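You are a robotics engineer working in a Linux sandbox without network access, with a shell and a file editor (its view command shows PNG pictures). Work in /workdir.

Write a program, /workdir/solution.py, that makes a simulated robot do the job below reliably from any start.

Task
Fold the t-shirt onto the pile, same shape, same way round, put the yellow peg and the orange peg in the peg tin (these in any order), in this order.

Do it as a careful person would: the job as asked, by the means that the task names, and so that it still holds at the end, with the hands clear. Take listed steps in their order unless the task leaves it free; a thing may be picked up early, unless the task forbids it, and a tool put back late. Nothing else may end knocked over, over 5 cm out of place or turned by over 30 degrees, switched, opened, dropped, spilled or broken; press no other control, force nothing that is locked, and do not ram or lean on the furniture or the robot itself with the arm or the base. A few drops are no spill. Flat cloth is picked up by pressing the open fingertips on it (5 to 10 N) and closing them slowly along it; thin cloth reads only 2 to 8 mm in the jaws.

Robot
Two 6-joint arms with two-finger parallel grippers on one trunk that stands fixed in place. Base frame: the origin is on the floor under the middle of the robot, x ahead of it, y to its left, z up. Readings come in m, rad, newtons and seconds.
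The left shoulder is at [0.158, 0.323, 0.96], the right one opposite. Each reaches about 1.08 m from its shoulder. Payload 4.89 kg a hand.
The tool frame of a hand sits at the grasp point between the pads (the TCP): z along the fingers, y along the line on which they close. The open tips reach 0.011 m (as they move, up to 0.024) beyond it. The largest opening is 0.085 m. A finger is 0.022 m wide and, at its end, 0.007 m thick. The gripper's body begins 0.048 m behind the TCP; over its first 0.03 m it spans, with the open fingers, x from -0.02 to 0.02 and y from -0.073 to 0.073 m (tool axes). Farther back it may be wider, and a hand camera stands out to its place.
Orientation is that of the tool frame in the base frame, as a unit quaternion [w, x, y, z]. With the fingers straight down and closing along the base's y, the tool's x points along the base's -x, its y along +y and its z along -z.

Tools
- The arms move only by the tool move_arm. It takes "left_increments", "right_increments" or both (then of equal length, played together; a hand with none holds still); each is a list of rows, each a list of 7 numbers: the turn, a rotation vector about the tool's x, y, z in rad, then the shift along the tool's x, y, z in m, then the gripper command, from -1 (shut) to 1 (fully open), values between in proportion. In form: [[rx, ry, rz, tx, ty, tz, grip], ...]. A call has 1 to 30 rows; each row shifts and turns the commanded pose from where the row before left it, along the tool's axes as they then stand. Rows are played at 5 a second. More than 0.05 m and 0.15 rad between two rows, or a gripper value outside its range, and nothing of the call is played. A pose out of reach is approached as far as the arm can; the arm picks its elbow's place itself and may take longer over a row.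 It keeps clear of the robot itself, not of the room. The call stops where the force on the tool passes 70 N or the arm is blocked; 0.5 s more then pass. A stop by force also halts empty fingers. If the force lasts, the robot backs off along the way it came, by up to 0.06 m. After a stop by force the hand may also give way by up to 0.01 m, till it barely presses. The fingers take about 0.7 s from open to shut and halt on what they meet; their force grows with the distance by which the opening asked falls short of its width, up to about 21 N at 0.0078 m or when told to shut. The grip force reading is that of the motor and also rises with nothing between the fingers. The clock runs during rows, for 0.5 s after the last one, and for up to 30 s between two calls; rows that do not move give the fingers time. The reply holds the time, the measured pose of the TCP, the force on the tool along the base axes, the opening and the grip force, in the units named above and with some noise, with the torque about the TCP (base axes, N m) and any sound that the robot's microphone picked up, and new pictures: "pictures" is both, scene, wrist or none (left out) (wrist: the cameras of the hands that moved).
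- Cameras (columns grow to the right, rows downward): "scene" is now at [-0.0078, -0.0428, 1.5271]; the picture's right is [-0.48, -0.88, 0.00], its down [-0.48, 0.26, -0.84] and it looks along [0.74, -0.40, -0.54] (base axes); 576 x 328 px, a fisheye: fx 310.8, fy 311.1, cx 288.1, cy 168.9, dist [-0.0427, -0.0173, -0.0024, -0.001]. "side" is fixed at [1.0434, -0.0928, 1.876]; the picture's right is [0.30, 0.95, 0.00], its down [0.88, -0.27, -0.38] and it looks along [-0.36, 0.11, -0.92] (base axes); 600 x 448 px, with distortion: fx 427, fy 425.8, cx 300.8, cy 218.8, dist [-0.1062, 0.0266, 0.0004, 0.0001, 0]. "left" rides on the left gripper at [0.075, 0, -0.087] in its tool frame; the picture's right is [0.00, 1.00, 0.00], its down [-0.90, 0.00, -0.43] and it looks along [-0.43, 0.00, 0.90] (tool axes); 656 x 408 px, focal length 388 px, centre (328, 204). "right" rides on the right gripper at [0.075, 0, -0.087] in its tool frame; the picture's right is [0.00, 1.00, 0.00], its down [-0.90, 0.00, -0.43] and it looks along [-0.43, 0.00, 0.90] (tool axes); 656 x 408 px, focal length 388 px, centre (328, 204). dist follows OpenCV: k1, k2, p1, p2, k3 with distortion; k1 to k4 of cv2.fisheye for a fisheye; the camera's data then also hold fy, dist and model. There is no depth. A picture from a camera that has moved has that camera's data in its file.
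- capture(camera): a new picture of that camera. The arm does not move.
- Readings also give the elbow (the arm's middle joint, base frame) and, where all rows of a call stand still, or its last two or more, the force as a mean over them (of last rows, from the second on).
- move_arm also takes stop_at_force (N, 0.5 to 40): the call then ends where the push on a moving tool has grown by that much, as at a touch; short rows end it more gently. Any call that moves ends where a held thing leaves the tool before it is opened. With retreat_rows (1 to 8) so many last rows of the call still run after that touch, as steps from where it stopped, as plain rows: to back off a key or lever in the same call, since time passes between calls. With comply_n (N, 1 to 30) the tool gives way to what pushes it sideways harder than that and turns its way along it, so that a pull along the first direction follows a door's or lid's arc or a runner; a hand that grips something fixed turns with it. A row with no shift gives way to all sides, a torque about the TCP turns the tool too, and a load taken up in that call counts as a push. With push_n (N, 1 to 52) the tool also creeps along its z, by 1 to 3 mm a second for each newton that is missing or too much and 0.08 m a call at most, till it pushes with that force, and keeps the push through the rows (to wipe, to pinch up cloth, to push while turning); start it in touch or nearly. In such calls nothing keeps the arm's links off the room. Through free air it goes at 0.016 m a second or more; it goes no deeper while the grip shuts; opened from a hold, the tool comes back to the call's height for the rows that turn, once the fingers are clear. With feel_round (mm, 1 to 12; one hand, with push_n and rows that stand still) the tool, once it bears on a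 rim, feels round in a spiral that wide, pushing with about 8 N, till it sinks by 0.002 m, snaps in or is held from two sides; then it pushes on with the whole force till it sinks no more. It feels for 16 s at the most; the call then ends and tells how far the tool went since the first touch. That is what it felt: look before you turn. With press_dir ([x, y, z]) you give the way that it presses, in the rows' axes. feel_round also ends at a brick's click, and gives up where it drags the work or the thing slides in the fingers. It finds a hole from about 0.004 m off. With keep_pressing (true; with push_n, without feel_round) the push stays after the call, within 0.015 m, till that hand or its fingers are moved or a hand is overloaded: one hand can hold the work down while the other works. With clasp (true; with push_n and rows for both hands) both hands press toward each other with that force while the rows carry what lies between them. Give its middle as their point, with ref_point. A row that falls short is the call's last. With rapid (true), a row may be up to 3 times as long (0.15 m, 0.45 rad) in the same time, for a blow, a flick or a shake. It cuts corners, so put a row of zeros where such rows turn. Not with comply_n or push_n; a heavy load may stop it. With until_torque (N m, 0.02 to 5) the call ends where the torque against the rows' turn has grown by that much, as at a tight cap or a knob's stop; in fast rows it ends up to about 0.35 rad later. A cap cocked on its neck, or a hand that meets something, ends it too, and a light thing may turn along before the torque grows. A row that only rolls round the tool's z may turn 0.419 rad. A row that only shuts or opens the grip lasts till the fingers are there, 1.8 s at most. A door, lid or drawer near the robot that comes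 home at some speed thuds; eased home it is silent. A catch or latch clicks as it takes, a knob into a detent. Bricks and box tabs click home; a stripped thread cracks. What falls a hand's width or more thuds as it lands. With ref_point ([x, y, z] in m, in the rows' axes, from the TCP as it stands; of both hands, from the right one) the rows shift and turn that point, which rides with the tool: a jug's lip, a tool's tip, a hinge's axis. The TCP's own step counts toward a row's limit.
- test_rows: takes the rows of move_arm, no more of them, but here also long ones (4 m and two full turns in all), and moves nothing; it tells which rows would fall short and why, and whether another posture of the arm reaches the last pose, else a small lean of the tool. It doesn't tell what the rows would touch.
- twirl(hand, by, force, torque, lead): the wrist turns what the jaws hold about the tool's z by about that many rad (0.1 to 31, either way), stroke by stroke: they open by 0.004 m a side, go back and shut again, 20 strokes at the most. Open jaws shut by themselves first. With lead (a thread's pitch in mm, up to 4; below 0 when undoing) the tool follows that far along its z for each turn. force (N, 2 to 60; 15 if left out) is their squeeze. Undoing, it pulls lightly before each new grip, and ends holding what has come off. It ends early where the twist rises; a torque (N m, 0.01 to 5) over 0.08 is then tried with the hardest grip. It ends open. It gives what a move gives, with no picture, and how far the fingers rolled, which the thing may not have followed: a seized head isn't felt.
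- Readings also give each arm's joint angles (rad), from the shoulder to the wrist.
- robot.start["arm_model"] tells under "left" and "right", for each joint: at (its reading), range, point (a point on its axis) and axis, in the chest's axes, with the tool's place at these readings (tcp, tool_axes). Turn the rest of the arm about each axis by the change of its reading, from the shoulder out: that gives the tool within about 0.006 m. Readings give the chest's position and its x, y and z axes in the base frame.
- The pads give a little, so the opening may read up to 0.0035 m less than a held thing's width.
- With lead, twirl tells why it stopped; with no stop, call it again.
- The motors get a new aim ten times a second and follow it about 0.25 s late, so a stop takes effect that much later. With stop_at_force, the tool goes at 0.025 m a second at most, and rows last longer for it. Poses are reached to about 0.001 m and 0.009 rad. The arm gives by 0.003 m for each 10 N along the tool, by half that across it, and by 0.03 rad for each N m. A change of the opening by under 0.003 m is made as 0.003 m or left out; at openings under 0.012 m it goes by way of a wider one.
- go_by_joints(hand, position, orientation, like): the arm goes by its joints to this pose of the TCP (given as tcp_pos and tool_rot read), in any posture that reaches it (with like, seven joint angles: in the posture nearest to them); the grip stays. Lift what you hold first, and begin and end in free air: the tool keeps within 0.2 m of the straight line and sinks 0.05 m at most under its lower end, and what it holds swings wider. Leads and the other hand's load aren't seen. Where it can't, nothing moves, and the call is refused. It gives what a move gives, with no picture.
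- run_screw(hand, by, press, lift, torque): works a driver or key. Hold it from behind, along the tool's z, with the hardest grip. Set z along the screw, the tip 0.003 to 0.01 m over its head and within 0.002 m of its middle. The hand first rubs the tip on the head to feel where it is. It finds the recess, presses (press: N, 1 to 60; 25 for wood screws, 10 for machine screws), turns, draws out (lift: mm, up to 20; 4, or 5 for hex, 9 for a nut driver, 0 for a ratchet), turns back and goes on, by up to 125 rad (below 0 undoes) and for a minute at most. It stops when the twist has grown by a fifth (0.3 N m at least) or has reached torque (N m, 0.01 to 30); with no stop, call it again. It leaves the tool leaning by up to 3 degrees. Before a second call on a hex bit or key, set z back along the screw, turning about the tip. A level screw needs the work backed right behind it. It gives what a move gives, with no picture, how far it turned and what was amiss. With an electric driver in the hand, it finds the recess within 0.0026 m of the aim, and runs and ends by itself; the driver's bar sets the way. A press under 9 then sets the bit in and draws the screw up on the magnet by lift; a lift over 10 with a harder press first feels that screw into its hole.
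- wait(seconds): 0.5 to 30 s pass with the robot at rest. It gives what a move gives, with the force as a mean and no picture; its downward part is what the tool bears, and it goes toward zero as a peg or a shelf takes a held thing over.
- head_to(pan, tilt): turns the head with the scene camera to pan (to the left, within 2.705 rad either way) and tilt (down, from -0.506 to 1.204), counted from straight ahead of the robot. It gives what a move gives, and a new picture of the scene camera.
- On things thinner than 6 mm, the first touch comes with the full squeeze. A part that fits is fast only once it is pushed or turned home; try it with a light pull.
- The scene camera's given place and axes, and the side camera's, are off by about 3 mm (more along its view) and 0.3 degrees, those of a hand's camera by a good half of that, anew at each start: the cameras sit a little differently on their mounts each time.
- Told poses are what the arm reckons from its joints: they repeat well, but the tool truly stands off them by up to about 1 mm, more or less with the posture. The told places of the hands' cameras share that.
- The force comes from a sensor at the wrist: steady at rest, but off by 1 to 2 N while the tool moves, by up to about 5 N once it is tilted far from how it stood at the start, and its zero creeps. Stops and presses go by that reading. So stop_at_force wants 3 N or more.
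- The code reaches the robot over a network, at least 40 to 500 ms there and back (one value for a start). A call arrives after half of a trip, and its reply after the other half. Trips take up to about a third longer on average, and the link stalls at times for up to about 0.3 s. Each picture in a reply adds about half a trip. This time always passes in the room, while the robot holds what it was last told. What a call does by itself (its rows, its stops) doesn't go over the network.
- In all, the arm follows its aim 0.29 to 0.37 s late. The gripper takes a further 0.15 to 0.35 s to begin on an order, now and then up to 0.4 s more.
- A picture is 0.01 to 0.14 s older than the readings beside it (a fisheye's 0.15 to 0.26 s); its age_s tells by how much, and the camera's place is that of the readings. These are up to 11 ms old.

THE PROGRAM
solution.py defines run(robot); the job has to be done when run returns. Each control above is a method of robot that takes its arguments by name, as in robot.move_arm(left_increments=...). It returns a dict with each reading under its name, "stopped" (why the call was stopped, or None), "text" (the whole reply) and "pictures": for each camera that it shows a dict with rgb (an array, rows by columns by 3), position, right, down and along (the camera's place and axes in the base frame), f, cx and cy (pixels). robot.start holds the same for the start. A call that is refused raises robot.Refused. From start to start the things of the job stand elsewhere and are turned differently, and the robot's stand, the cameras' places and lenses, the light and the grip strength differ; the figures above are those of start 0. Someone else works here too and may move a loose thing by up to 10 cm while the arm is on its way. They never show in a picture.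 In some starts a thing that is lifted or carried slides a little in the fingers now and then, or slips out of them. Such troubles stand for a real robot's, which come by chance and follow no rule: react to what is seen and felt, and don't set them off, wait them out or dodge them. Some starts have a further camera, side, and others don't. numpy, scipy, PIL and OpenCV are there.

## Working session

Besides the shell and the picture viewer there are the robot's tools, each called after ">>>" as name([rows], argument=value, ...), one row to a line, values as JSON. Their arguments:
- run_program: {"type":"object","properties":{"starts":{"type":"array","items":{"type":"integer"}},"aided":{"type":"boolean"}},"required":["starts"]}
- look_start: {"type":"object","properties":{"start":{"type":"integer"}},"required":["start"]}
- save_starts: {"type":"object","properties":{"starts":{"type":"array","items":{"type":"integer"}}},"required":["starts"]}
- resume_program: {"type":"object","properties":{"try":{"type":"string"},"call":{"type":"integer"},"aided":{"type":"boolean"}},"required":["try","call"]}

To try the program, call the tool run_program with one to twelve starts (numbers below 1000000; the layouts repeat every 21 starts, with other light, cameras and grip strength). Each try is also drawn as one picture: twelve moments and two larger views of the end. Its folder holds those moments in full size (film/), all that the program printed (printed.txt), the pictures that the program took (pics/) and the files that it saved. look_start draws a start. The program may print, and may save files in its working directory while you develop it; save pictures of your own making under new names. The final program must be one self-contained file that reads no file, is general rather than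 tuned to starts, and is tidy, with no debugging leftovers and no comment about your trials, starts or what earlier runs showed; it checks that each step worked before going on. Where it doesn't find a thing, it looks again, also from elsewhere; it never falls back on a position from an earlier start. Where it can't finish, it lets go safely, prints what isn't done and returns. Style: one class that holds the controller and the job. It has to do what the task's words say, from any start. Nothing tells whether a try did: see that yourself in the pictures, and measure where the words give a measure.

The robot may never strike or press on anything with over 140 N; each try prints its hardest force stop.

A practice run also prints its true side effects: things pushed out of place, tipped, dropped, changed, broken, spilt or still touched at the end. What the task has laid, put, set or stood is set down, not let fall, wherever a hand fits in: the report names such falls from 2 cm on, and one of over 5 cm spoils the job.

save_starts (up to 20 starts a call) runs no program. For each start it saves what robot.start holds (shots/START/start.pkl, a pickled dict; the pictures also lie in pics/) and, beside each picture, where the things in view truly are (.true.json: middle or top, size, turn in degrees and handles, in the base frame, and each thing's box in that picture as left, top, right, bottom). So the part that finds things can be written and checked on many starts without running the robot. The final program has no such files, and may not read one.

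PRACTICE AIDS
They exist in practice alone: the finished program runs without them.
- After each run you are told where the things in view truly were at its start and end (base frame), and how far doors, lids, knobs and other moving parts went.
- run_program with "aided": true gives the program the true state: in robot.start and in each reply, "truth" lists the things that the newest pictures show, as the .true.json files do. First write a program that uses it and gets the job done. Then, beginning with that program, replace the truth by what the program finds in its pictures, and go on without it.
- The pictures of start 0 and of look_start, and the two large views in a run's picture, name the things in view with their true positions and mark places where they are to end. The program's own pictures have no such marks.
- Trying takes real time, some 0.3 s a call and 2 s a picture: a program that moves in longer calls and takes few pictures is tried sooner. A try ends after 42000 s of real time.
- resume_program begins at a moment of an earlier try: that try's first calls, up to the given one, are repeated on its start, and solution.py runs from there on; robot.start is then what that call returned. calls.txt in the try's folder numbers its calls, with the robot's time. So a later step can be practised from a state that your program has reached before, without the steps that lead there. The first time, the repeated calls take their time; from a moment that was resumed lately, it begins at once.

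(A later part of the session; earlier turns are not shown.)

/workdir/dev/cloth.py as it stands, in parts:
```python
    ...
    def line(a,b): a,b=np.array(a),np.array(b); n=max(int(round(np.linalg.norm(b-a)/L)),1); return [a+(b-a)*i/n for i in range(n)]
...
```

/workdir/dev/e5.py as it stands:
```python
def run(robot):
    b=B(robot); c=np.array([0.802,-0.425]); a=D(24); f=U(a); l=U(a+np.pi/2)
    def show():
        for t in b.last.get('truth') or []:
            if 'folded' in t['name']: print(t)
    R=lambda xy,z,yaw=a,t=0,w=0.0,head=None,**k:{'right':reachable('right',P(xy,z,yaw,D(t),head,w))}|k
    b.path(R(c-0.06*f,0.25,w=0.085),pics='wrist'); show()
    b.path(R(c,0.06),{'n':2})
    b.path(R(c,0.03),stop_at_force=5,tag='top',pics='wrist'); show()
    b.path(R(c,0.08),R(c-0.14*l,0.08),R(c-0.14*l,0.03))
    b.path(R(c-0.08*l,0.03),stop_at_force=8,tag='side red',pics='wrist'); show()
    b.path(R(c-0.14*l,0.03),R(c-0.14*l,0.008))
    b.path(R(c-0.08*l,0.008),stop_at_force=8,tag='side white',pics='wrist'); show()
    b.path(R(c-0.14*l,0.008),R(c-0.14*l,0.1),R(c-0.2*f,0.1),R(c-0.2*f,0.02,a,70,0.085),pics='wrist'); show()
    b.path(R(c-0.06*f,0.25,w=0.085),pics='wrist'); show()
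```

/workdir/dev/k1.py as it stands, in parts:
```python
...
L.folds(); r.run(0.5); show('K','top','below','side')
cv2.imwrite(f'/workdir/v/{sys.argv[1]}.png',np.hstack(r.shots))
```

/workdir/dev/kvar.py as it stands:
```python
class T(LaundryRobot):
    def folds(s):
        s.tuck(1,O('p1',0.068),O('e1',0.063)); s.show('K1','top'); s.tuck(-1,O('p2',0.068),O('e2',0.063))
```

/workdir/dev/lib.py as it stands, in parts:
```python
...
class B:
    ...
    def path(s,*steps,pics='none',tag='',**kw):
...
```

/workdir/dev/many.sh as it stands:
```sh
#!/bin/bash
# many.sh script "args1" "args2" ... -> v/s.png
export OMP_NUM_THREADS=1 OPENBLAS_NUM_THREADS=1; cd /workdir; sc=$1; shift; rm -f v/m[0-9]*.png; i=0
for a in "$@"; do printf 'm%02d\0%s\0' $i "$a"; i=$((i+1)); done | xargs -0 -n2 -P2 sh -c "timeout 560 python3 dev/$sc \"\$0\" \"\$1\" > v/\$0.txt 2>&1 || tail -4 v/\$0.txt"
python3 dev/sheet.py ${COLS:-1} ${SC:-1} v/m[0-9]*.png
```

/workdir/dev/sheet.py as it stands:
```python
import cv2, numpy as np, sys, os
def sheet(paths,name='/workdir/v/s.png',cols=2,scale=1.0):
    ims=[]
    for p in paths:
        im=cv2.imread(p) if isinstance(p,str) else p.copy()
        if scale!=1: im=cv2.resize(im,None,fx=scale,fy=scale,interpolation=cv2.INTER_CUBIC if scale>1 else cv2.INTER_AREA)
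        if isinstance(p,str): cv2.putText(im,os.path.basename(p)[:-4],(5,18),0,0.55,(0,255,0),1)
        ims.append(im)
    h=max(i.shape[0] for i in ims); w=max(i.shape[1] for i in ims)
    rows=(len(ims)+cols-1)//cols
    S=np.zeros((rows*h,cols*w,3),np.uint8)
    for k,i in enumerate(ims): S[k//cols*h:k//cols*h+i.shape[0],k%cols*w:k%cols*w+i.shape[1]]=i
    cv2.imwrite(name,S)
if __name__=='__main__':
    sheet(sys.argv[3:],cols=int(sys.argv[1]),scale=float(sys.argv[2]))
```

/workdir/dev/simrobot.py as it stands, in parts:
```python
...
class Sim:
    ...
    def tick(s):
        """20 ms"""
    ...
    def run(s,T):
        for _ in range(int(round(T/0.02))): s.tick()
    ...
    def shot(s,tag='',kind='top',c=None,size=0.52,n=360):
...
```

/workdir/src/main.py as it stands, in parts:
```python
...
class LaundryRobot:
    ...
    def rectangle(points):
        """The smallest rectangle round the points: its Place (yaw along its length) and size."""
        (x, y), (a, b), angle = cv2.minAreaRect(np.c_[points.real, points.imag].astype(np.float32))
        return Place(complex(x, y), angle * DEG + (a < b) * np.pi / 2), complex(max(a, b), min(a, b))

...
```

```bash
cd /workdir; cat dev/stage.py; cat dev/pv.py; grep -a -v "stops so far" runs/011_start5/printed.txt | cut -c1-220 | sed -n 1,140p
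```

```text
"""stage.py batch pattern index cols scale [starts]: the pictures taken by the index-th capture whose log line matches"""
import sys,glob,re,os; sys.path.insert(0,'/workdir/dev')
from sheet import sheet; import cv2
def caps(d):
    """(log line, following text, file) for each wrist/side capture"""
    L=open(d+'/printed.txt').read().split('\n'); out=[]; idx={}
    files={c:sorted(glob.glob(f'{d}/pics/*_{c}.png'))[1:] for c in('left','right','side')}
    last=''
    for i,l in enumerate(L):
        m=re.match(r'\[\d+ \S+\] capture \S+ (left|right|side)',l); cams=[m[1]] if m else []
        if '011_' in d and 'move_arm carry_cloth<tuck' in l and 'pinch<tuck' in last: cams=['left','right']
        if ' PICS ' in l: cams=[c for c in l.split(' PICS ')[1].split() if c!='scene']
        if ' move_arm ' in l: last=l
        for c in cams:
            k=idx.get(c,0); idx[c]=k+1
            if k<len(files[c]): out.append((l if m else l+' CAM'+c,L[i+1],files[c][k]))
    return out
if __name__=='__main__':
    b,pat,ks,cols,sc=sys.argv[1:6]; ims=[]
    ds=[f'/workdir/runs/{b}_start{n}' for n in sys.argv[6:]] or sorted(glob.glob(f'/workdir/runs/{b}_*'))
    for d in ds:
        c=[x for x in caps(d) if re.search(pat,x[0])]
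        for k in map(int,ks.split(',')):
            if -len(c)<=k<len(c):
                im=cv2.imread(c[k][2]); cr=os.environ.get('CROP')
                if cr: x0,y0,x1,y1=map(int,cr.split(',')); im=im[y0:y1,x0:x1]
                im=cv2.resize(im,None,fx=float(sc),fy=float(sc),interpolation=cv2.INTER_AREA if float(sc)<1 else cv2.INTER_CUBIC)
                cv2.putText(im,d.split('start')[-1]+':'+c[k][2].split('/')[-1][:3],(3,14),0,0.5,(0,255,0),1); ims.append(im)
    sheet(ims,cols=int(cols))
"""pv.py batch pattern indices cols res z [starts]: ortho views in the pile's frame (collar up) of matching captures"""
import sys,re,glob; sys.path.insert(0,'/workdir/dev')
from cam import *; from sheet import sheet; from stage import caps
import json
def frames(d):
    """for each capture line: pile place in base frame as last seen"""
    L=open(d+'/printed.txt').read().split('\n'); out={}; pile=None
    for l in L:
        m=re.search(r'>> table \((\S+)\) (\S+)',l)
        if m: org,inw=complex(m[1]),np.exp(1j*np.radians(float(m[2])))
        m=re.search(r'>> (?:see )?pile (\S+j) (\S+)',l)
        if m: pile=(org+complex(m[1])*inw,np.exp(1j*np.radians(float(m[2])))*inw)
        if ' capture ' in l or 'move_arm' in l: out[l]=pile
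    return out
def view(path,pile,res,z,half=0.19):
    c=load(path); t=np.arange(half,-half,-res); g=pile[0]+(t[:,None]+1j*t[None,:])*pile[1]
    P=np.dstack([g.real,g.imag,np.full(g.shape,z)]); uv=project(c,P.reshape(-1,3)).reshape(*g.shape,2).astype(np.float32)
    im=cv2.remap(cv2.imread(path),uv[...,0],uv[...,1],cv2.INTER_CUBIC); im=cv2.convertScaleAbs(im,alpha=1.25)
    px=lambda a,b:(int((half-b)/res),int((half-a)/res))
    for a in np.arange(-0.15,0.151,0.05):
        for b in np.arange(-0.15,0.151,0.05): cv2.drawMarker(im,px(a,b),(255,255,255),0,4)
    cv2.rectangle(im,px(0.1145,0.0945),px(-0.1145,-0.0945),(0,255,0),1); return im
if __name__=='__main__':
    b,pat,ks,cols,res,z=sys.argv[1:7]; ims=[]
    ds=[f'/workdir/runs/{b}_start{n}' for n in sys.argv[7:]] or sorted(glob.glob(f'/workdir/runs/{b}_*'))
    for d in ds:
        F=frames(d); c=[x for x in caps(d) if re.search(pat,x[0])]
        for k in map(int,ks.split(',')):
            if -len(c)<=k<len(c):
                im=view(c[k][2],F[c[k][0].split(' CAM')[0]],float(res),0.74+float(z)); cv2.putText(im,d.split('start')[-1]+':'+c[k][2].split('/')[-1][:3],(3,14),0,0.5,(0,255,0),1); ims.append(im)
    sheet(ims,cols=int(cols))
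>> var 5 {'TUCK_SPOTS': {'right': (0.045, 0.135), 'left': (-0.075, 0.1)}}
[1 1.6|5] move_arm rest<survey<survey 3 R l: 0.461+0.420j z0.300 F[-0.2 -0.7 -0.3] o0.0852 r: 0.460-0.420j z0.300 F[-0.1 -0.2 -0.3] o0.0852
[2 3.3|11] head_to scene_picture<survey<survey  
[3 5.1|16] head_to scene_picture<survey<survey  
[3 5.1|16] >> table (0.7112922132448999-0.007606285491524962j) -0.6126756871711129 [-0.79  0.62]
[3 5.1|16] >> survey shirt 0.206-0.142j true 0.186-0.144j 1 corners 0.204-0.148j 0.162-0.097j 0.133-0.065j 0.264-0.206j neck 0.166-0.031j top 0.813
[3 5.1|16] >> survey pile 0.206-0.461j 
[3 5.1|16] >> survey tin 0.184+0.190j true 0.190+0.190j -53
[3 5.1|16] >> survey yellow peg 0.068+0.462j true 0.067+0.458j -78
[3 5.1|16] >> survey orange peg 0.233+0.334j true 0.229+0.329j -98
[4 8.2|23] move_arm touch<measure_table<measure_table 8 R l: -0.256+0.421j z0.300 F[ 0.3 -0.4 -0.1] o0.0852 r: 0.090-0.659j z0.030 F[-0.3  0.   0.1] o0.0
[5 10.8|30] move_arm touch<measure_table<measure_table 2  r: 0.090-0.659j z-0.001 F[-0.2  0.4  0.8] o0.0
   ! stopped in row 2 (right hand): the force on the tool changed by as much as was asked; the commanded pose now lies on the row's line, as far along as the tool got
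[5 10.8|30] >> felt -0.0012 [-0.2  0.4  0.8] [-0.1 -0.7 -0.7]
[6 13.1|36] move_arm look_at<look_at<inspect 6 R l: -0.256+0.421j z0.301 F[ 0.  -0.6 -0.2] o0.0852 r: 0.115-0.456j z0.311 F[-0.2 -0.6  0. ] o0.0852
[7 13.1|38] capture look_at<look_at<inspect right 
[8 16.6|46] move_arm touch<measure_pile<measure_pile 6 R l: -0.256+0.421j z0.300 F[ 0.5 -0.3 -0.1] o0.0852 r: 0.159-0.459j z0.070 F[-0.3  0.2  0. ] o0.0
[9 19.5|56] move_arm touch<measure_pile<measure_pile 2  r: 0.159-0.459j z0.035 F[-0.3  0.   5.7] o0.0
   ! stopped in row 2 (right hand): the force on the tool changed by as much as was asked; the commanded pose now lies on the row's line, as far along as the tool got
[9 19.5|56] >> pile 0.199-0.456j 4.5 size 0.216+0.180j h 0.0354 true 0.201-0.455j -84
[10 22.2|66] move_arm look_at<look_at<inspect 8 R l: 0.159+0.198j z0.200 F[-0.4 -1.  -0.7] o0.0852 r: -0.247-0.421j z0.298 F[0.  0.3 0.4] o0.0852
[11 22.2|68] capture look_at<look_at<inspect left 
[11 22.2|68] >> tin 0.191+0.191j 127 size 0.141+0.091j true 0.190+0.190j -53
[12 24.6|73] move_arm look_at<look_at<inspect 3 R l: 0.206+0.339j z0.200 F[-0.1 -0.4 -0.2] o0.0852 r: -0.247-0.421j z0.298 F[ 0.2 -0.3 -0.4] o0.0852
[13 24.6|75] capture look_at<look_at<inspect left 
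[13 24.6|75] >> orange peg 0.229+0.330j 82 true 0.229+0.329j -98
[14 28.1|82] move_arm carry<move_peg<move_peg 9 R l: 0.229+0.332j z0.004 F[ 0.1 -1.2  0. ] o0.0417
[15 30.7|89] move_arm carry<move_peg<move_peg 5  l: 0.229+0.332j z0.005 F[ 0.  -0.4 -0.2] o0.0156
[16 34.7|99] move_arm carry<move_peg<move_peg 14  l: 0.249+0.542j z0.024 F[-0.2 -0.6 -0.7] o0.0156
[17 36.6|105] move_arm carry<move_peg<move_peg 1  l: 0.249+0.542j z0.004 F[-1.3 -0.5  2. ] o0.0156
[18 39.4|112] move_arm carry<move_peg<move_peg 6  l: 0.249+0.542j z0.089 F[-0.4 -0.3 -0.8] o0.0276
[18 39.4|112] >> moved orange peg 0.229+0.330j -> 0.250+0.540j True
[19 41.6|117] move_arm look_at<look_at<inspect 5 R l: 0.165+0.199j z0.201 F[-0.4 -0.2  0.2] o0.0852 r: -0.247-0.421j z0.298 F[-0.2  0.2 -0.3] o0.0852
[20 41.6|119] capture look_at<look_at<inspect left 
[20 41.6|119] >> tin 0.191+0.191j 127 size 0.141+0.091j true 0.190+0.190j -53
[21 43.8|123] move_arm look_at<look_at<inspect 2  l: 0.165+0.199j z0.201 F[ 0.  -0.3 -0.4] o0.0852 r: -0.247-0.421j z0.298 F[ 0.  -0.1 -0.4] o0.0852
[22 43.8|125] capture look_at<look_at<inspect left 
[22 43.8|125] >> tin 0.191+0.191j 127 size 0.141+0.091j true 0.190+0.190j -53
[23 46.5|131] move_arm carry<slide_tin<make_room 5 R l: 0.158+0.167j z0.019 F[ 0.2 -0.4 -0.2] o0.0408
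[24 49.4|140] move_arm carry<slide_tin<make_room 5  l: 0.157+0.167j z0.019 F[-0.1 -0.8 -0.2] o0.0027
[25 52.2|151] move_arm carry<slide_tin<make_room 9  l: 0.189+0.390j z0.023 F[-0.1 -0.8 -1.2] o0.0027
[26 53.5|156] move_arm carry<slide_tin<make_room 1  l: 0.189+0.390j z0.019 F[ 0.2 -0.4  0.8] o0.0027
[27 56.1|164] move_arm carry<slide_tin<make_room 6  l: 0.189+0.389j z0.090 F[ 0.2 -0.6 -1. ] o0.0399
[28 58.4|171] move_arm look_at<look_at<inspect 3 R l: 0.163+0.431j z0.200 F[ 0.2 -1.1 -0.1] o0.0852 r: -0.247-0.421j z0.298 F[ 0.1 -0.3 -0.1] o0.0852
[29 58.4|173] capture look_at<look_at<inspect left 
[29 58.4|173] >> tin 0.190+0.434j 0 size 0.141+0.090j true 0.190+0.433j 1
[29 58.4|173] >> spots Place(at=(0.11-0.17500000000001037j), yaw=-1.5707963267948966) 0.14499999999998964 0.0806415802522369
[30 61.2|180] move_arm look_at<look_at<inspect 5 R l: -0.256+0.421j z0.300 F[-0.2 -0.9  0.2] o0.0852 r: 0.120-0.170j z0.309 F[0.1 0.  0. ] o0.0852
[31 61.2|183] capture look_at<look_at<inspect right 
[32 64.7|193] move_arm heap_grips<spread_shirt<spread_shirt 7 R l: 0.140-0.034j z0.101 F[-0.2 -0.8 -0.4] o0.0504 r: 0.280-0.216j z0.099 F[ 0.2  0.1 -0.5] o0.0501
[33 64.7|196] capture heap_mismatch<heap_mismatch<heap_grips left 
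[33 64.7|196] >> mismatch 0.00076
[34 64.7|199] capture heap_mismatch<heap_mismatch<heap_grips right 
[34 64.7|199] >> mismatch 0.00000
[35 71.8|465] move_arm pinch<spread_shirt<spread_shirt 12  l: 0.140-0.034j z0.002 F[ 0.8 -0.9  2.6] o0.0039 r: 0.281-0.215j z0.004 F[-0.2  1.6  6.3] o0.0039
[36 75.1|613] move_arm carry_cloth<spread_shirt<spread_shirt 10 R l: -0.002+0.210j z0.446 F[ 0.3 -6.6 -0.5] o0.0039 r: -0.003-0.050j z0.477 F[-0.8  4.9 -2.3] o0.0039
[37 78.8|758] move_arm carry_cloth<spread_shirt<spread_shirt 11 R l: -0.006+0.207j z0.024 F[ 1.3 -4.9 -0.6] o0.0039 r: 0.043-0.045j z0.025 F[-0.8  2.7 -1.7] o0.0039
[38 81.1|832] move_arm let_go<spread_shirt<spread_shirt 5  l: -0.005+0.259j z0.095 F[ 0.3 -1.6 -0.5] o0.0399 r: 0.044-0.098j z0.095 F[-0.4  0.  -2.6] o0.0399
[38 81.1|832] >> spread true 0.081+0.092j 1 corners 0.218-0.075j 0.295+0.183j 0.103+0.229j 0.047-0.062j neck -0.003+0.177j top 0.796
[39 83.9|853] move_arm look_at<look_at<see_spread_shirt 7 R l: -0.003+0.062j z0.421 F[-0.1 -0.1 -0.5] o0.0852 r: -0.247-0.421j z0.298 F[ 0.1  0.  -0.2] o0.0852
[40 83.9|855] capture look_at<look_at<see_spread_shirt left 
[40 83.9|855] >> area (np.float64(0.08570025), np.int64(0))
[41 89.3|939] move_arm pinch<straighten_shirt<straighten_shirt 18 R l: 0.266+0.157j z0.004 F[-0.2  0.4  2.6] o0.0033 r: 0.206-0.044j z0.002 F[-0.3 -1.3  3.7] o0.0051
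[42 93.2|1053] move_arm carry_cloth<straighten_shirt<straighten_shirt 13 R l: -0.050+0.253j z0.460 F[-0.1 -1.  -0.3] o0.0033 r: -0.051+0.034j z0.460 F[ 0.1 -0.2  0.1] o0.0048
[43 97.6|1180] move_arm carry_cloth<straighten_shirt<straighten_shirt 15  l: 0.270+0.254j z0.012 F[-0.5 -0.7 -1.4] o0.0033 r: 0.269+0.037j z0.012 F[-0.1 -0.9 -1.8] o0.0048
[44 100.4|1271] move_arm let_go<straighten_shirt<straighten_shirt 5  l: 0.270+0.274j z0.085 F[-0.9  0.1 -0.6] o0.0351 r: 0.268+0.016j z0.086 F[ 0.6 -0.3 -0.8] o0.0348
[44 100.4|1271] >> straight True true 0.079+0.137j 1 corners 0.293+0.023j 0.281+0.251j -0.026+0.357j -0.028-0.059j neck -0.016+0.140j top 0.763
[45 103.3|1280] move_arm look_at<look_at<inspect 7 R l: -0.257+0.420j z0.300 F[-0.4 -0.1  0. ] o0.0852 r: 0.109-0.454j z0.309 F[ 0.2 -0.2  0.3] o0.0852
[46 103.3|1282] capture look_at<look_at<inspect right 
[46 103.3|1282] >> see pile 0.200-0.456j 5.4 true 0.201-0.455j -84
[46 103.3|1282] >> push 0.200-0.456j 5 -> 0.217-0.341j -40 diff 0.85 dir 90
[47 107.2|1290] move_arm push_pile<push_pile<slide_pile 10 R r: 0.153-0.587j z0.006 F[-0.4 -0.3 -1.1] o0.0705
[48 110.2|1304] move_arm push_pile<push_pile<slide_pile 10  r: 0.091-0.400j z0.008 F[-0.3 -0.5 -1.3] o0.0705
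[49 112.6|1310] move_arm look_at<look_at<inspect 6 R l: -0.257+0.420j z0.300 F[ 0.  -0.5 -0.2] o0.0852 r: 0.127-0.351j z0.308 F[-0.1  0.1  0.1] o0.0852
[50 112.6|1312] capture look_at<look_at<inspect right 
[50 112.6|1312] >> see pile 0.220-0.333j -36.7 true 0.219-0.335j -126
[50 112.6|1312] >> push 0.220-0.333j -37 -> 0.110-0.175j -90 diff 0.67 dir -180
[51 115.8|1320] move_arm push_pile<push_pile<slide_pile 7 R r: 0.316-0.447j z0.007 F[0.7 0.3 0.3] o0.0699
[52 120.2|1340] move_arm push_pile<push_pile<slide_pile 17  r: 0.076-0.319j z0.008 F[-0.8  0.4 -1. ] o0.0699
[53 123.2|1349] move_arm look_at<look_at<inspect 9 R l: -0.257+0.420j z0.300 F[-0.4 -0.6 -0.4] o0.0852 r: 0.024-0.205j z0.310 F[-0.1  0.1 -0.6] o0.0831
[54 123.2|1351] capture look_at<look_at<inspect right 
[54 123.2|1351] >> see pile 0.101-0.167j -79.4 true 0.097-0.168j -169
[54 123.2|1351] >> push 0.101-0.167j -79 -> 0.118-0.228j -82 diff 0.25 dir 0
[55 126.8|1372] move_arm push_pile<push_pile<slide_pile 9 R r: 0.068-0.027j z0.009 F[1.6 0.1 2.1] o0.0699
[56 129.1|1424] move_arm push_pile<push_pile<slide_pile 6  r: 0.091-0.088j z0.008 F[ 1.4 -0.4  1.4] o0.0699
[57 131.7|1443] move_arm look_at<look_at<inspect 8 R l: -0.256+0.420j z0.300 F[-0.2 -0.2 -0.7] o0.0852 r: 0.030-0.252j z0.309 F[ 0.2 -0.3  0.4] o0.0852
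[58 131.7|1445] capture look_at<look_at<inspect right 
[58 131.7|1445] >> see pile 0.118-0.226j -79.5 true 0.115-0.226j -170
[58 131.7|1445] >> push 0.118-0.226j -80 -> 0.110-0.175j -90 diff 0.54 dir -180
[59 135.3|1453] move_arm push_pile<push_pile<slide_pile 9 R r: 0.117-0.374j z0.007 F[-0.7  0.1 -0.9] o0.0699
[60 137.6|1474] move_arm push_pile<push_pile<slide_pile 6  r: 0.083-0.319j z0.008 F[-0.3  0.  -1.1] o0.0699
[61 140.2|1480] move_arm look_at<look_at<inspect 7 R l: -0.257+0.420j z0.300 F[-0.6  0.  -0.1] o0.0852 r: 0.025-0.205j z0.309 F[ 0.3 -0.1  0.1] o0.0852
[62 140.2|1483] capture look_at<look_at<inspect right 
[62 140.2|1483] >> see pile 0.109-0.171j -90.0 true 0.103-0.170j -177
[63 142.9|1489] move_arm look_at<look_at<see_spread_shirt 5 R l: -0.003+0.125j z0.420 F[ 0.5 -0.6 -0.8] o0.0852 r: -0.246-0.421j z0.298 F[ 0.1  0.  -0.9] o0.0852
[64 142.9|1491] capture look_at<look_at<see_spread_shirt left 
[64 142.9|1492] >> area (np.float64(0.10262475), np.int64(589))
[64 142.9|1492] >> waist (array([ 0.063+0.251j,  0.097-0.009j, -0.074+0.002j]), np.float64(0.26189293015066134)) true 0.070+0.120j 1 corners 0.290+0.017j 0.264+0.275j -0.015+0.334j -0.026-0.088j neck -0.012+0.107j top 0.
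[65 154.1|1815] move_arm pinch<halve_onto_pile<halve_onto_pile 16 R l: 0.063+0.251j z0.003 F[-1.1 -0.5  5.7] o0.0033 r: 0.097-0.009j z0.002 F[-0.4  0.6  3.1] o0.0072
[66 160.1|2042] move_arm carry_cloth<halve_onto_pile<halve_onto_pile 24  l: -0.040-0.296j z0.296 F[ 0.7 -1.7 -0.1] o0.0033 r: 0.222-0.298j z0.294 F[ 0.9  0.  -0.5] o0.0033
[67 164.2|2202] move_arm carry_cloth<halve_onto_pile<halve_onto_pile 10  l: -0.041-0.074j z0.056 F[ 0.4 -2.   0. ] o0.0033 r: 0.221-0.073j z0.055 F[ 0.2 -0.2 -0.1] o0.0033
[68 166.9|2310] move_arm let_go<halve_onto_pile<halve_onto_pile 5  l: -0.042-0.044j z0.128 F[ 0.9 -1.9  0.3] o0.0351 r: 0.221-0.044j z0.128 F[ 0.6 -0.3 -0.6] o0.0351
[68 166.9|2310] >> halved True
[69 170.2|2353] move_arm look_at<look_at<print_offset 6 R l: -0.256+0.420j z0.300 F[-0.1 -0.6 -0.4] o0.0852 r: 0.108-0.257j z0.299 F[ 0.5 -0.2  0. ] o0.0852
[70 170.2|2355] capture look_at<look_at<print_offset right 
[70 170.2|2355] >> print -0.020 own (59+94j z2) (92-131j z-13) (8-141j z-114) (21+161j z4) neck (114-35j z42) out (37+165j z17) (-112+120j z6) (-103-143j z-17) (92-131j z-13) top 0.060
[71 191.1|3418] move_arm pinch<tuck<tuck 17 R l: 0.178-0.095j z0.042 F[ 1.  -1.3  0.4] o0.0033 r: 0.179-0.216j z0.044 F[ 2.   0.6 15.5] o0.0039
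[72 193.4|3532] move_arm carry_cloth<tuck<tuck 5  l: 0.115-0.096j z0.137 F[ 0.5 -4.   1.6] o0.0033 r: 0.091-0.216j z0.169 F[ 1.   2.2 -1.9] o0.0039
[73 196.1|3648] move_arm carry_cloth<tuck<tuck 6  l: 0.207-0.095j z0.056 F[ 0.7 -1.7  0.8] o0.0033 r: 0.205-0.216j z0.054 F[-0.4 -0.3 -0.7] o0.0039
[74 199.6|3744] move_arm let_go<tuck<tuck 5  l: 0.237-0.095j z0.129 F[ 0.3 -1.5 -0.8] o0.0351 r: 0.235-0.217j z0.127 F[-0.2 -0.5 -0.6] o0.0351
[74 199.6|3744] >> tucked True [1.    0.068 0.096]
[75 203.3|3753] move_arm look_at<look_at<print_offset 7 R l: -0.256+0.421j z0.301 F[ 0.  -0.8 -0.1] o0.0852 r: 0.109-0.257j z0.299 F[ 0.6 -0.3  0.3] o0.0852
[76 203.3|3755] capture look_at<look_at<print_offset right 
[76 203.3|3755] >> print 0.027 own (82+20j z53) (92-120j z46) (11-153j z-43) (35+54j z48) neck (112+10j z41) out (82+102j z20) (-93+99j z33) (-102-132j z56) (94-128j z37) top 0.075
[77 211.0|4047] move_arm pinch<tuck<tuck 17 R l: 0.049-0.097j z0.049 F[-4.5 -1.5 16.8] o0.0033 r: 0.050-0.216j z0.045 F[ 1.3  0.3 19.7] o0.0033
[78 213.3|4163] move_arm carry_cloth<tuck<tuck 5  l: 0.112-0.095j z0.136 F[ 0.9 -3.2  0.9] o0.0033 r: 0.132-0.216j z0.168 F[-0.6  2.1 -2.1] o0.0033
[79 215.9|4256] move_arm carry_cloth<tuck<tuck 6  l: 0.035-0.096j z0.056 F[ 1.4 -1.7  1.1] o0.0033 r: 0.032-0.216j z0.054 F[ 0.5 -0.4  0.3] o0.0033
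[80 218.6|4357] move_arm let_go<tuck<tuck 5  l: 0.005-0.096j z0.129 F[ 0.6 -1.3  0.1] o0.0351 r: 0.002-0.216j z0.127 F[-0.1 -0.3 -1. ] o0.0351
[80 218.6|4357] >> tucked True [-1.     0.061  0.076]
[81 221.2|4366] move_arm look_at<look_at<print_offset 6 R l: -0.257+0.420j z0.300 F[-0.3 -0.3 -0.3] o0.0849 r: 0.108-0.256j z0.298 F[-0.1 -0.3  0.1] o0.0852
[82 221.2|4369] capture look_at<look_at<print_offset right 
[82 221.2|4369] >> print 0.009 own (76+26j z51) (47-94j z47) (49-55j z47) (35+69j z37) neck (107-2j z43) out (82+102j z21) (-104+87j z34) (-107-67j z59) (116-48j z56) top 0.082
[83 224.1|4375] move_arm side_look<tuck_sides<fold_shirt 6 R r: 0.278-0.291j z0.108 F[ 0.3 -0.6 -0.3] o0.0852
[84 224.1|4378] capture side_look<tuck_sides<fold_shirt right 
[85 228.5|4394] move_arm side_look<tuck_sides<fold_shirt 13 R r: -0.061-0.201j z0.079 F[ 1.1 -0.8 -0.7] o0.0852
[86 228.5|4396] capture side_look<tuck_sides<fold_shirt right 
[87 231.4|4408] move_arm rest<tuck_sides<fold_shirt 4 R l: -0.256+0.420j z0.300 F[-0.3 -0.4 -0.1] o0.0849 r: -0.248-0.420j z0.298 F[ 0.2 -0.7  0. ] o0.0852
[87 231.4|4408] >> final pile 0.1093-0.1713j -1.5708 0.7113-0.0076j 0.9999-0.0107j
[88 233.6|4416] move_arm look_at<look_at<packet_place 4 R l: -0.256+0.420j z0.300 F[ 0.2 -0.5  0.1] o0.0849 r: 0.012-0.204j z0.329 F[ 0.1 -0.2  0.2] o0.0852
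[89 233.6|4420] capture look_at<look_at<packet_place right 
[89 233.6|4420] >> packet 0.107-0.170j 90 own (76+26j z51) (47-94j z47) (49-55j z47) (35+69j z37) neck (107-2j z43) out (82+102j z21) (-104+87j z34) (-107-67j z59) (116-48j z56) top 0.082 | red true 0.079-0.172j -177 whi
[89 233.6|4420] >> push 0.109-0.171j -90 -> 0.120-0.237j -91 diff 0.40 dir 0
[90 237.1|4432] move_arm push_pile<push_pile<slide_pile 8 R r: 0.092-0.027j z0.008 F[1.  0.4 1.7] o0.0699
[91 239.3|4479] move_arm push_pile<push_pile<slide_pile 6  r: 0.106-0.093j z0.008 F[ 1.4 -0.1  1.4] o0.0699
[92 241.7|4488] move_arm look_at<look_at<packet_place 7 R l: -0.256+0.420j z0.301 F[-0.8 -0.2 -0.3] o0.0849 r: 0.020-0.262j z0.329 F[-0.1 -0.5 -0.1] o0.0852
[93 241.7|4491] capture look_at<look_at<packet_place right 
[93 241.7|4491] >> packet 0.117-0.233j 88 own (72+27j z51) (44-96j z47) (46-57j z47) (31+67j z36) neck (103-2j z43) out (77+103j z20) (-109+85j z32) (-111-69j z59) (111-50j z56) top 0.082 | red true 0.087-0.234j -178 whi
[93 241.7|4491] >> see pile 0.118-0.234j -91.5 true 0.087-0.234j -178
[93 241.7|4491] >> push 0.118-0.234j -92 -> 0.200-0.456j 5 diff 0.84 dir 0
[94 245.6|4502] move_arm push_pile<push_pile<slide_pile 10 R r: 0.095-0.089j z0.008 F[ 1.  -0.4  1.6] o0.0705
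```

```bash
cd /workdir; python dev/pv.py 011 print_offset 0 4 0.001 0.055 2 5 6 7 15 33 36 38; cp v/s.png v/a.png; python dev/stage.py 011 see_spread -1 3 0.75 2 5 6 7 15 33 36 38 13
```

```text
(no output)
```

View /workdir/v/a.png

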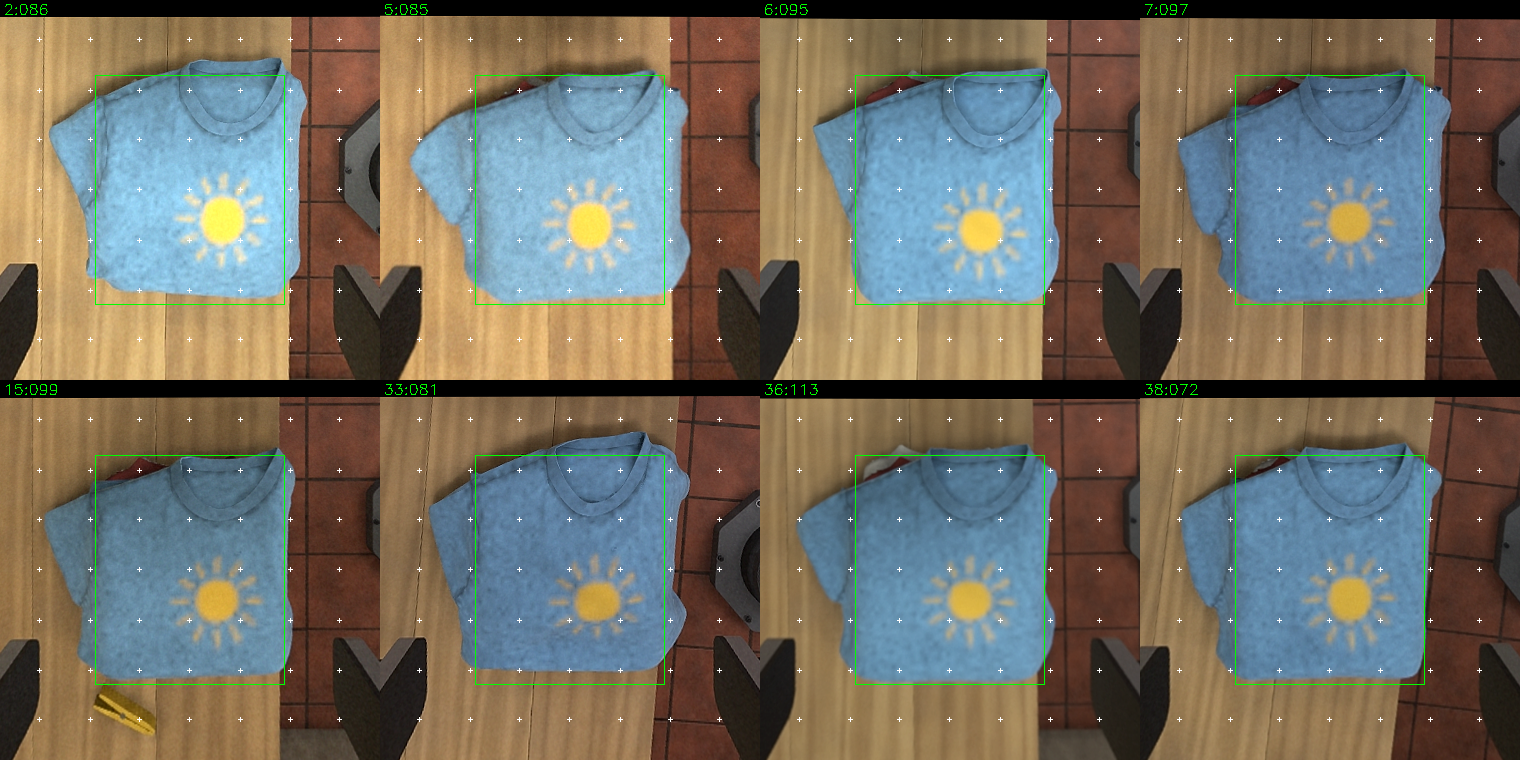

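View /workdir/v/s.png

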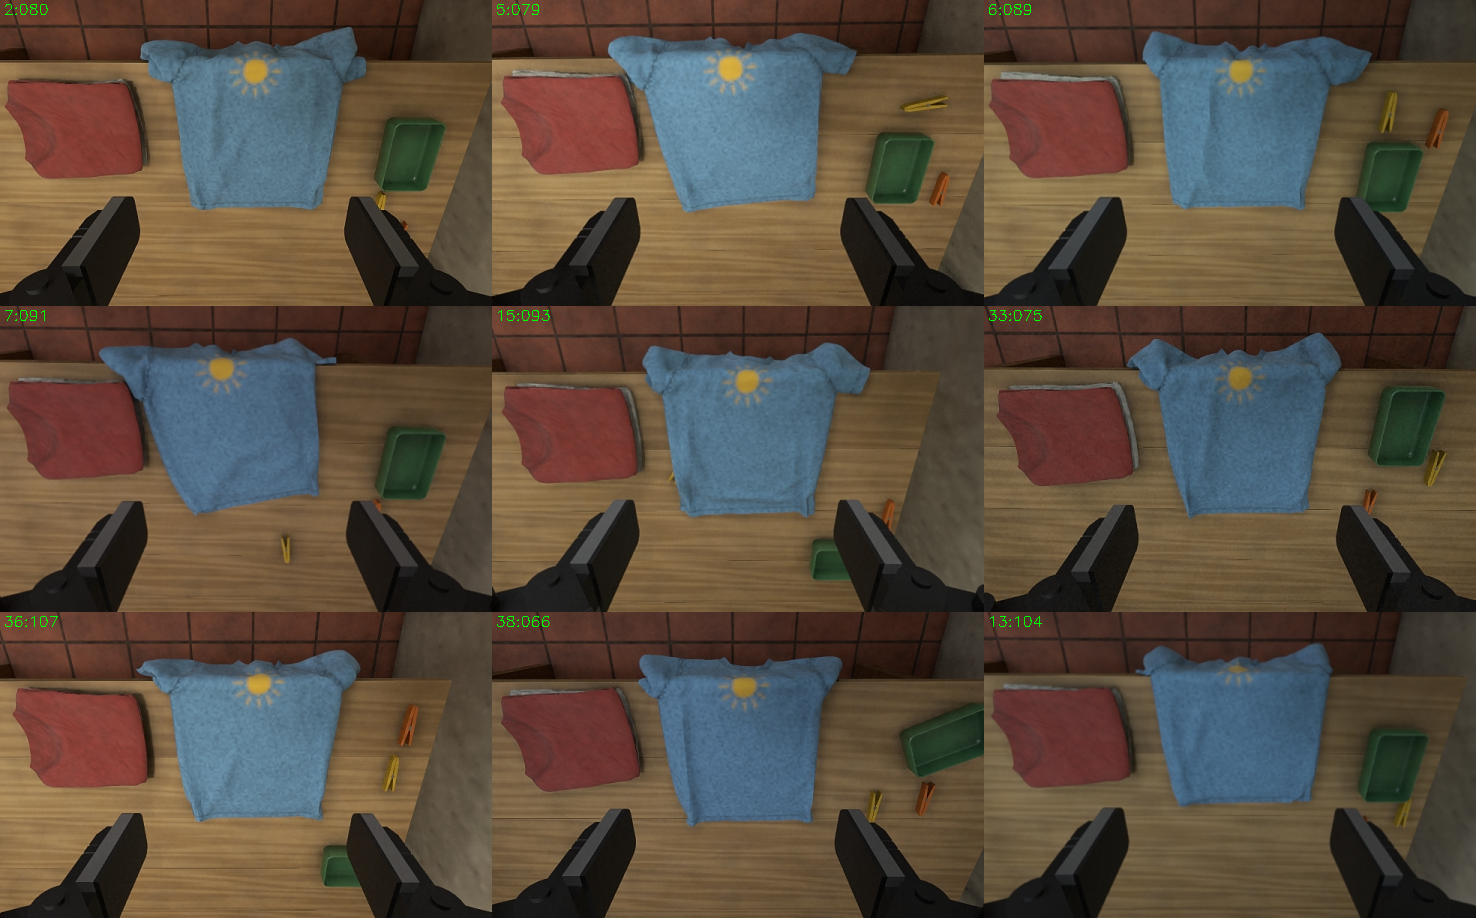

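```bash
cd /workdir; grep -n "ell" dev/w2.py dev/k1.py dev/e5.py | head; cat > dev/y1.py <<'E'
"""Z lay-down on the local model"""
import sys; sys.path[:0]=['/workdir/dev']
from simrobot import *
kw=eval('dict('+sys.argv[2]+')'); MAT={k:kw.pop(k) for k in list(kw) if k in('ell','mu','mut','h','drag','fric','quad','seam','ks','kc','L')}; O=kw.get; MAT.setdefault('mut',0.8); MAT.setdefault('ell',0.02)
s=Sim(edge=0.3,pile=(0.85,-0.45,0),**MAT); c=s.c; u,v=c.uv.T; h=c.par['h']; F=O('F',0.088); W=0.43-0.216
# halved, collar toward +x, centre at (0.85,0)
r0=0.008; d=v-W; lay=c.side*0.5*h*1.1; ang=np.clip(d/r0,-np.pi/2,np.pi/2); rr=r0+lay; ex=np.maximum(abs(d)-r0*np.pi/2,0)
c.x[:,0]=0.85-0.105+r0-rr*np.cos(ang)+ex; c.x[:,1]=u; c.x[:,2]=ZT+r0+2*h-rr*np.sin(ang); c.xb=None
for H in s.h.values(): H.cp[2]=H.p[2]=H.p1[2]=1.3
s.run(0.5); x=c.x[:,:3]
sel={'left':(abs(u-F)<0.012)&(abs(v-W)<0.02),'right':(abs(u-F)<0.012)&((v<0.036)|(v>0.413)&(c.side*O('miss',0)<=0))}
if O('top'): sel['left']&=(c.side>0)&(v<W)
R=Rot.from_rotvec([0,0,np.pi/2])*Rot.from_quat([0,1,0,0]); X={}
s.grip=lambda H:None
for n,H in s.h.items():
    k=np.where(sel[n])[0]; m=x[k].mean(0); X[n]=m[0]; H.p=m+[0,0,0.021]; H.p1=H.p.copy(); H.cp=H.p.copy(); H.R=H.R1=H.cR=R; H.w=H.cw=0.004; H.mode='held'; H.k=k; H.loc=(x[k]-H.p)@R.as_matrix()
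def go(y,z,speed=0.24,t=None):
    st={n:H.cp.copy() for n,H in s.h.items()}; g={n:np.array([X[n],y,ZT+z+0.024]) for n in st}; N=10*(t or int(np.ceil(np.linalg.norm(g['left']-st['left'])/speed/0.2)))
    for i in range(1,N+1):
        for n,H in s.h.items(): H.cp=st[n]+(g[n]-st[n])*i/N
        s.tick()
def sec(tag):
    im=np.zeros((300,260,3),np.uint8); k=750; pt=lambda p:(int(130+(p[1]+0.45)*k),int(290-(p[2]-ZT)*k)); x=c.x
    cv2.rectangle(im,pt((0,-0.45-.0945,ZT)),pt((0,-0.45+.0945,ZT+0.042)),(50,50,150),-1)
    for v0,col in((0.12,(255,200,100)),(0.2,(100,255,255)),(0.42,(100,255,100))):
        for a,b in c.E[(abs(v[c.E]-v0)<0.0105).all(1)]: cv2.line(im,pt(x[a]),pt(x[b]),col,1,cv2.LINE_AA)
    cv2.putText(im,tag,(3,12),0,0.4,(255,255,255)); s.shots.append(im)
go(0.05,0.15); go(-0.05,0.36); P=O('path',[(0.09,0.31),(-0.02,0.21),(-0.10,0.175),(-0.085,0.14),(-0.02,0.11),(0.035,0.035),(0.06,0.022),(0.08,0.02)])
go(-0.45+P[0][0],0.042+P[0][1]+0.01,0.3); s.run(O('wait',1.0)); out=[]
for i,(a,b) in enumerate(P[1:]):
    go(-0.45+a,0.042+b,O('speed',0.24))
    if i<5: sec(f'{a} {b}')
s.run(0.7); sec('end')
for H in s.h.values(): H.mode=None; H.cool=1; H.cp[2]+=0.1
s.run(1.0); x=c.x[:,:3]; y=x[:,1]+0.45; e=lambda m:f'{y[m].mean():.3f}'
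tag=f'{y.min():.3f} {y.max():.3f} L{np.ptp(x[:,0]):.3f}'; sec(tag)
print(sys.argv[2],'|',tag,'edge hem',e((u<-0.145)&(v>0.4)),'waist',e((u<-0.145)&(abs(v-W)<0.02)),'neck',e((abs(u)<0.01)&(v<0.06)),'top',round(x[:,2].max()-ZT,3))
for kind in('top','below'): s.shot('',kind,c=(0.85,-0.45,ZT),size=0.34,n=300)
cv2.imwrite(f'/workdir/v/{sys.argv[1]}.png',np.hstack(s.shots))
E
time SC=0.8 dev/many.sh y1.py "ell=0.012" "ell=0.02" "ell=0.026" "ell=0.02,miss=1,top=1"; cat v/m0*.txt
```

```text
dev/w2.py:3:kw=eval('dict('+sys.argv[2]+')'); MAT={k:kw.pop(k) for k in list(kw) if k in('ell','mu','mut','h','drag','fric','quad','seam','ks','kc','L')}; O=kw.get
dev/k1.py:3:kw=eval('dict('+sys.argv[2]+')'); MAT={k:kw.pop(k) for k in list(kw) if k in('ell','mu','mut','h','drag','fric','quad','seam','ks','kc','L')}; O=kw.get
ell=0.012 | -0.089 0.127 L0.216 edge hem -0.009 waist -0.051 neck -0.003 top 0.09
ell=0.02 | -0.094 0.135 L0.227 edge hem -0.007 waist -0.050 neck -0.005 top 0.086
ell=0.026 | -0.092 0.148 L0.228 edge hem 0.001 waist -0.057 neck -0.001 top 0.093
ell=0.02,miss=1,top=1 | -0.093 0.099 L0.244 edge hem 0.025 waist -0.048 neck -0.000 top 0.099
real	0m28.331s
user	0m55.601s
sys	0m0.209s
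```

View /workdir/v/s.png

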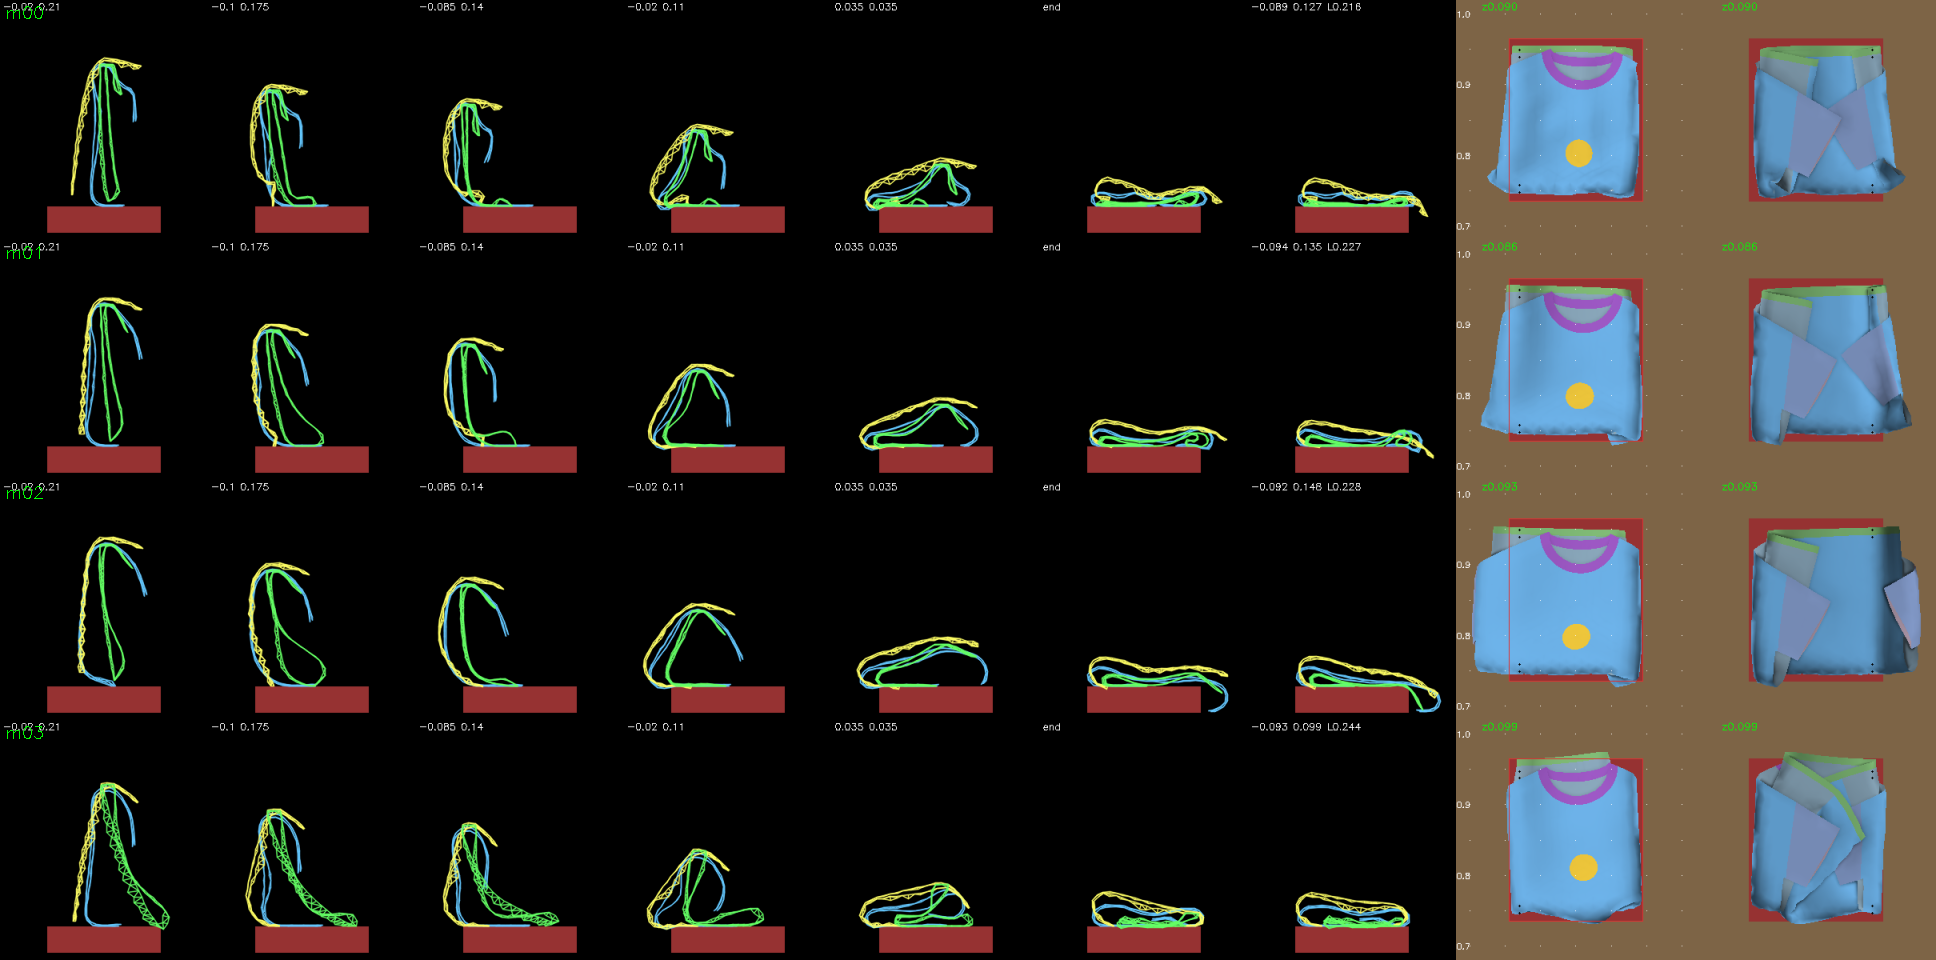

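```bash
cd /workdir; for d in runs/011_* runs/010_*; do echo -n "$d: "; grep -a -E "move_arm (pinch|carry_cloth)<" $d/printed.txt | python3 -c "
import sys,re
out=[];last=''
for l in sys.stdin:
    m=re.search(r'move_arm (\w+)<(\w+)',l); o=re.findall(r' o0\.(\d+)',l); k=m[2][:3]
    if m[1]=='pinch': out.append('| '+k+' '+'/'.join(str(int(x.ljust(4,'0'))) for x in o))
    elif last=='pinch': out.append('>'+'/'.join(str(int(x.ljust(4,'0'))) for x in o))
    last=m[1]
print(' '.join(out))"; done
```

```text
runs/011_start13: | spr 49/38 >49/38 | str 32/35 >32/32 | str 35/38 >35/38 | hal 32/32 >28/32 | tuc 32/49 >32/49 | tuc 0/0 | tuc 0/0 | tuc 0/0
runs/011_start15: | spr 45/45 >45/39 | str 27/33 >27/33 | hal 27/33 >24/33 | tuc 27/75 >27/33 | tuc 33/33 >27/33
runs/011_start18: | spr 40/48 >40/44 | str 67/44 >40/44 | hal 80/36 >0/36 | str 40/44 >40/44 | str 63/61 >61/48
runs/011_start2: | spr 45/59 >39/56 | str 39/48 >39/45 | hal 87/20 >36/20 | tuc 84/53 >28/48 | tuc 48/45 >39/39
runs/011_start32: | spr 52/52 >52/44 | str 48/36 >44/36 | str 40/48 >40/48 | hal 76/80 >24/32 | tuc 40/68 >36/60 | tuc 36/40 >36/40
runs/011_start33: | spr 45/61 >45/40 | str 40/48 >40/45 | hal 32/77 >29/24 | tuc 32/40 >32/35 | tuc 51/168 >51/0
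runs/011_start34: | spr 39/63 >39/60 | str 39/69 >36/33 | str 39/36 >39/36 | hal 84/75 >0/33 | spr 75/36 >72/33 | spr 72/45 >60/39 | str 51/36 >36/33
runs/011_start36: | spr 40/68 >40/60 | str 36/48 >32/36 | hal 36/88 >36/32 | tuc 44/75 >40/68 | tuc 75/48 >64/44
runs/011_start38: | spr 40/43 >40/40 | str 32/60 >32/60 | hal 76/36 >32/36 | tuc 36/72 >36/32 | tuc 29/29 >24/29
runs/011_start5: | spr 39/39 >39/39 | str 33/51 >33/48 | hal 33/72 >33/33 | tuc 33/39 >33/39 | tuc 33/33 >33/33
runs/011_start6: | spr 48/44 >48/40 | str 36/27 >36/24 | hal 32/27 >27/27 | tuc 40/44 >40/40 | tuc 44/48 >40/44
runs/011_start7: | spr 39/48 >39/45 | str 27/60 >27/60 | hal 36/69 >36/33 | tuc 33/84 >33/36 | tuc 69/33 >39/33
runs/010_start21: | spr 44/60 | str 24/36 | hal 28/28
runs/010_start22: | spr 41/43 | str 41/32 | hal 27/32 | tuc 32/41 | tuc 27/32
runs/010_start23: | spr 53/32 | str 41/32 | hal 32/32 | tuc 83/32 | tuc 27/32
runs/010_start25: | spr 43/43 | str 28/37 | hal 65/37 | tuc 31/31 | tuc 37/31
runs/010_start26: | spr 40/44 | str 32/63 | hal 36/36 | tuc 71/32 | tuc 80/32
runs/010_start27: | spr 36/60 | str 32/43 | hal 32/32
runs/010_start28: | spr 47/40 | str 40/36 | hal 36/36 | tuc 36/29 | tuc 55/32
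runs/010_start29: | spr 40/61 | str 40/58 | hal 76/36 | tuc 83/40
runs/010_start34: | spr 39/45 | str 48/33 | hal 87/33 | tuc 0/72
runs/010_start35: | spr 44/40 | str 23/40 | hal 27/57 | tuc 36/23 | tuc 84/32
runs/010_start37: | spr 44/48 | str 32/44 | hal 36/36 | tuc 28/32 | tuc 24/36
runs/010_start39: | spr 52/43 | str 40/65 | hal 36/79 | tuc 32/65 | tuc 79/49
```

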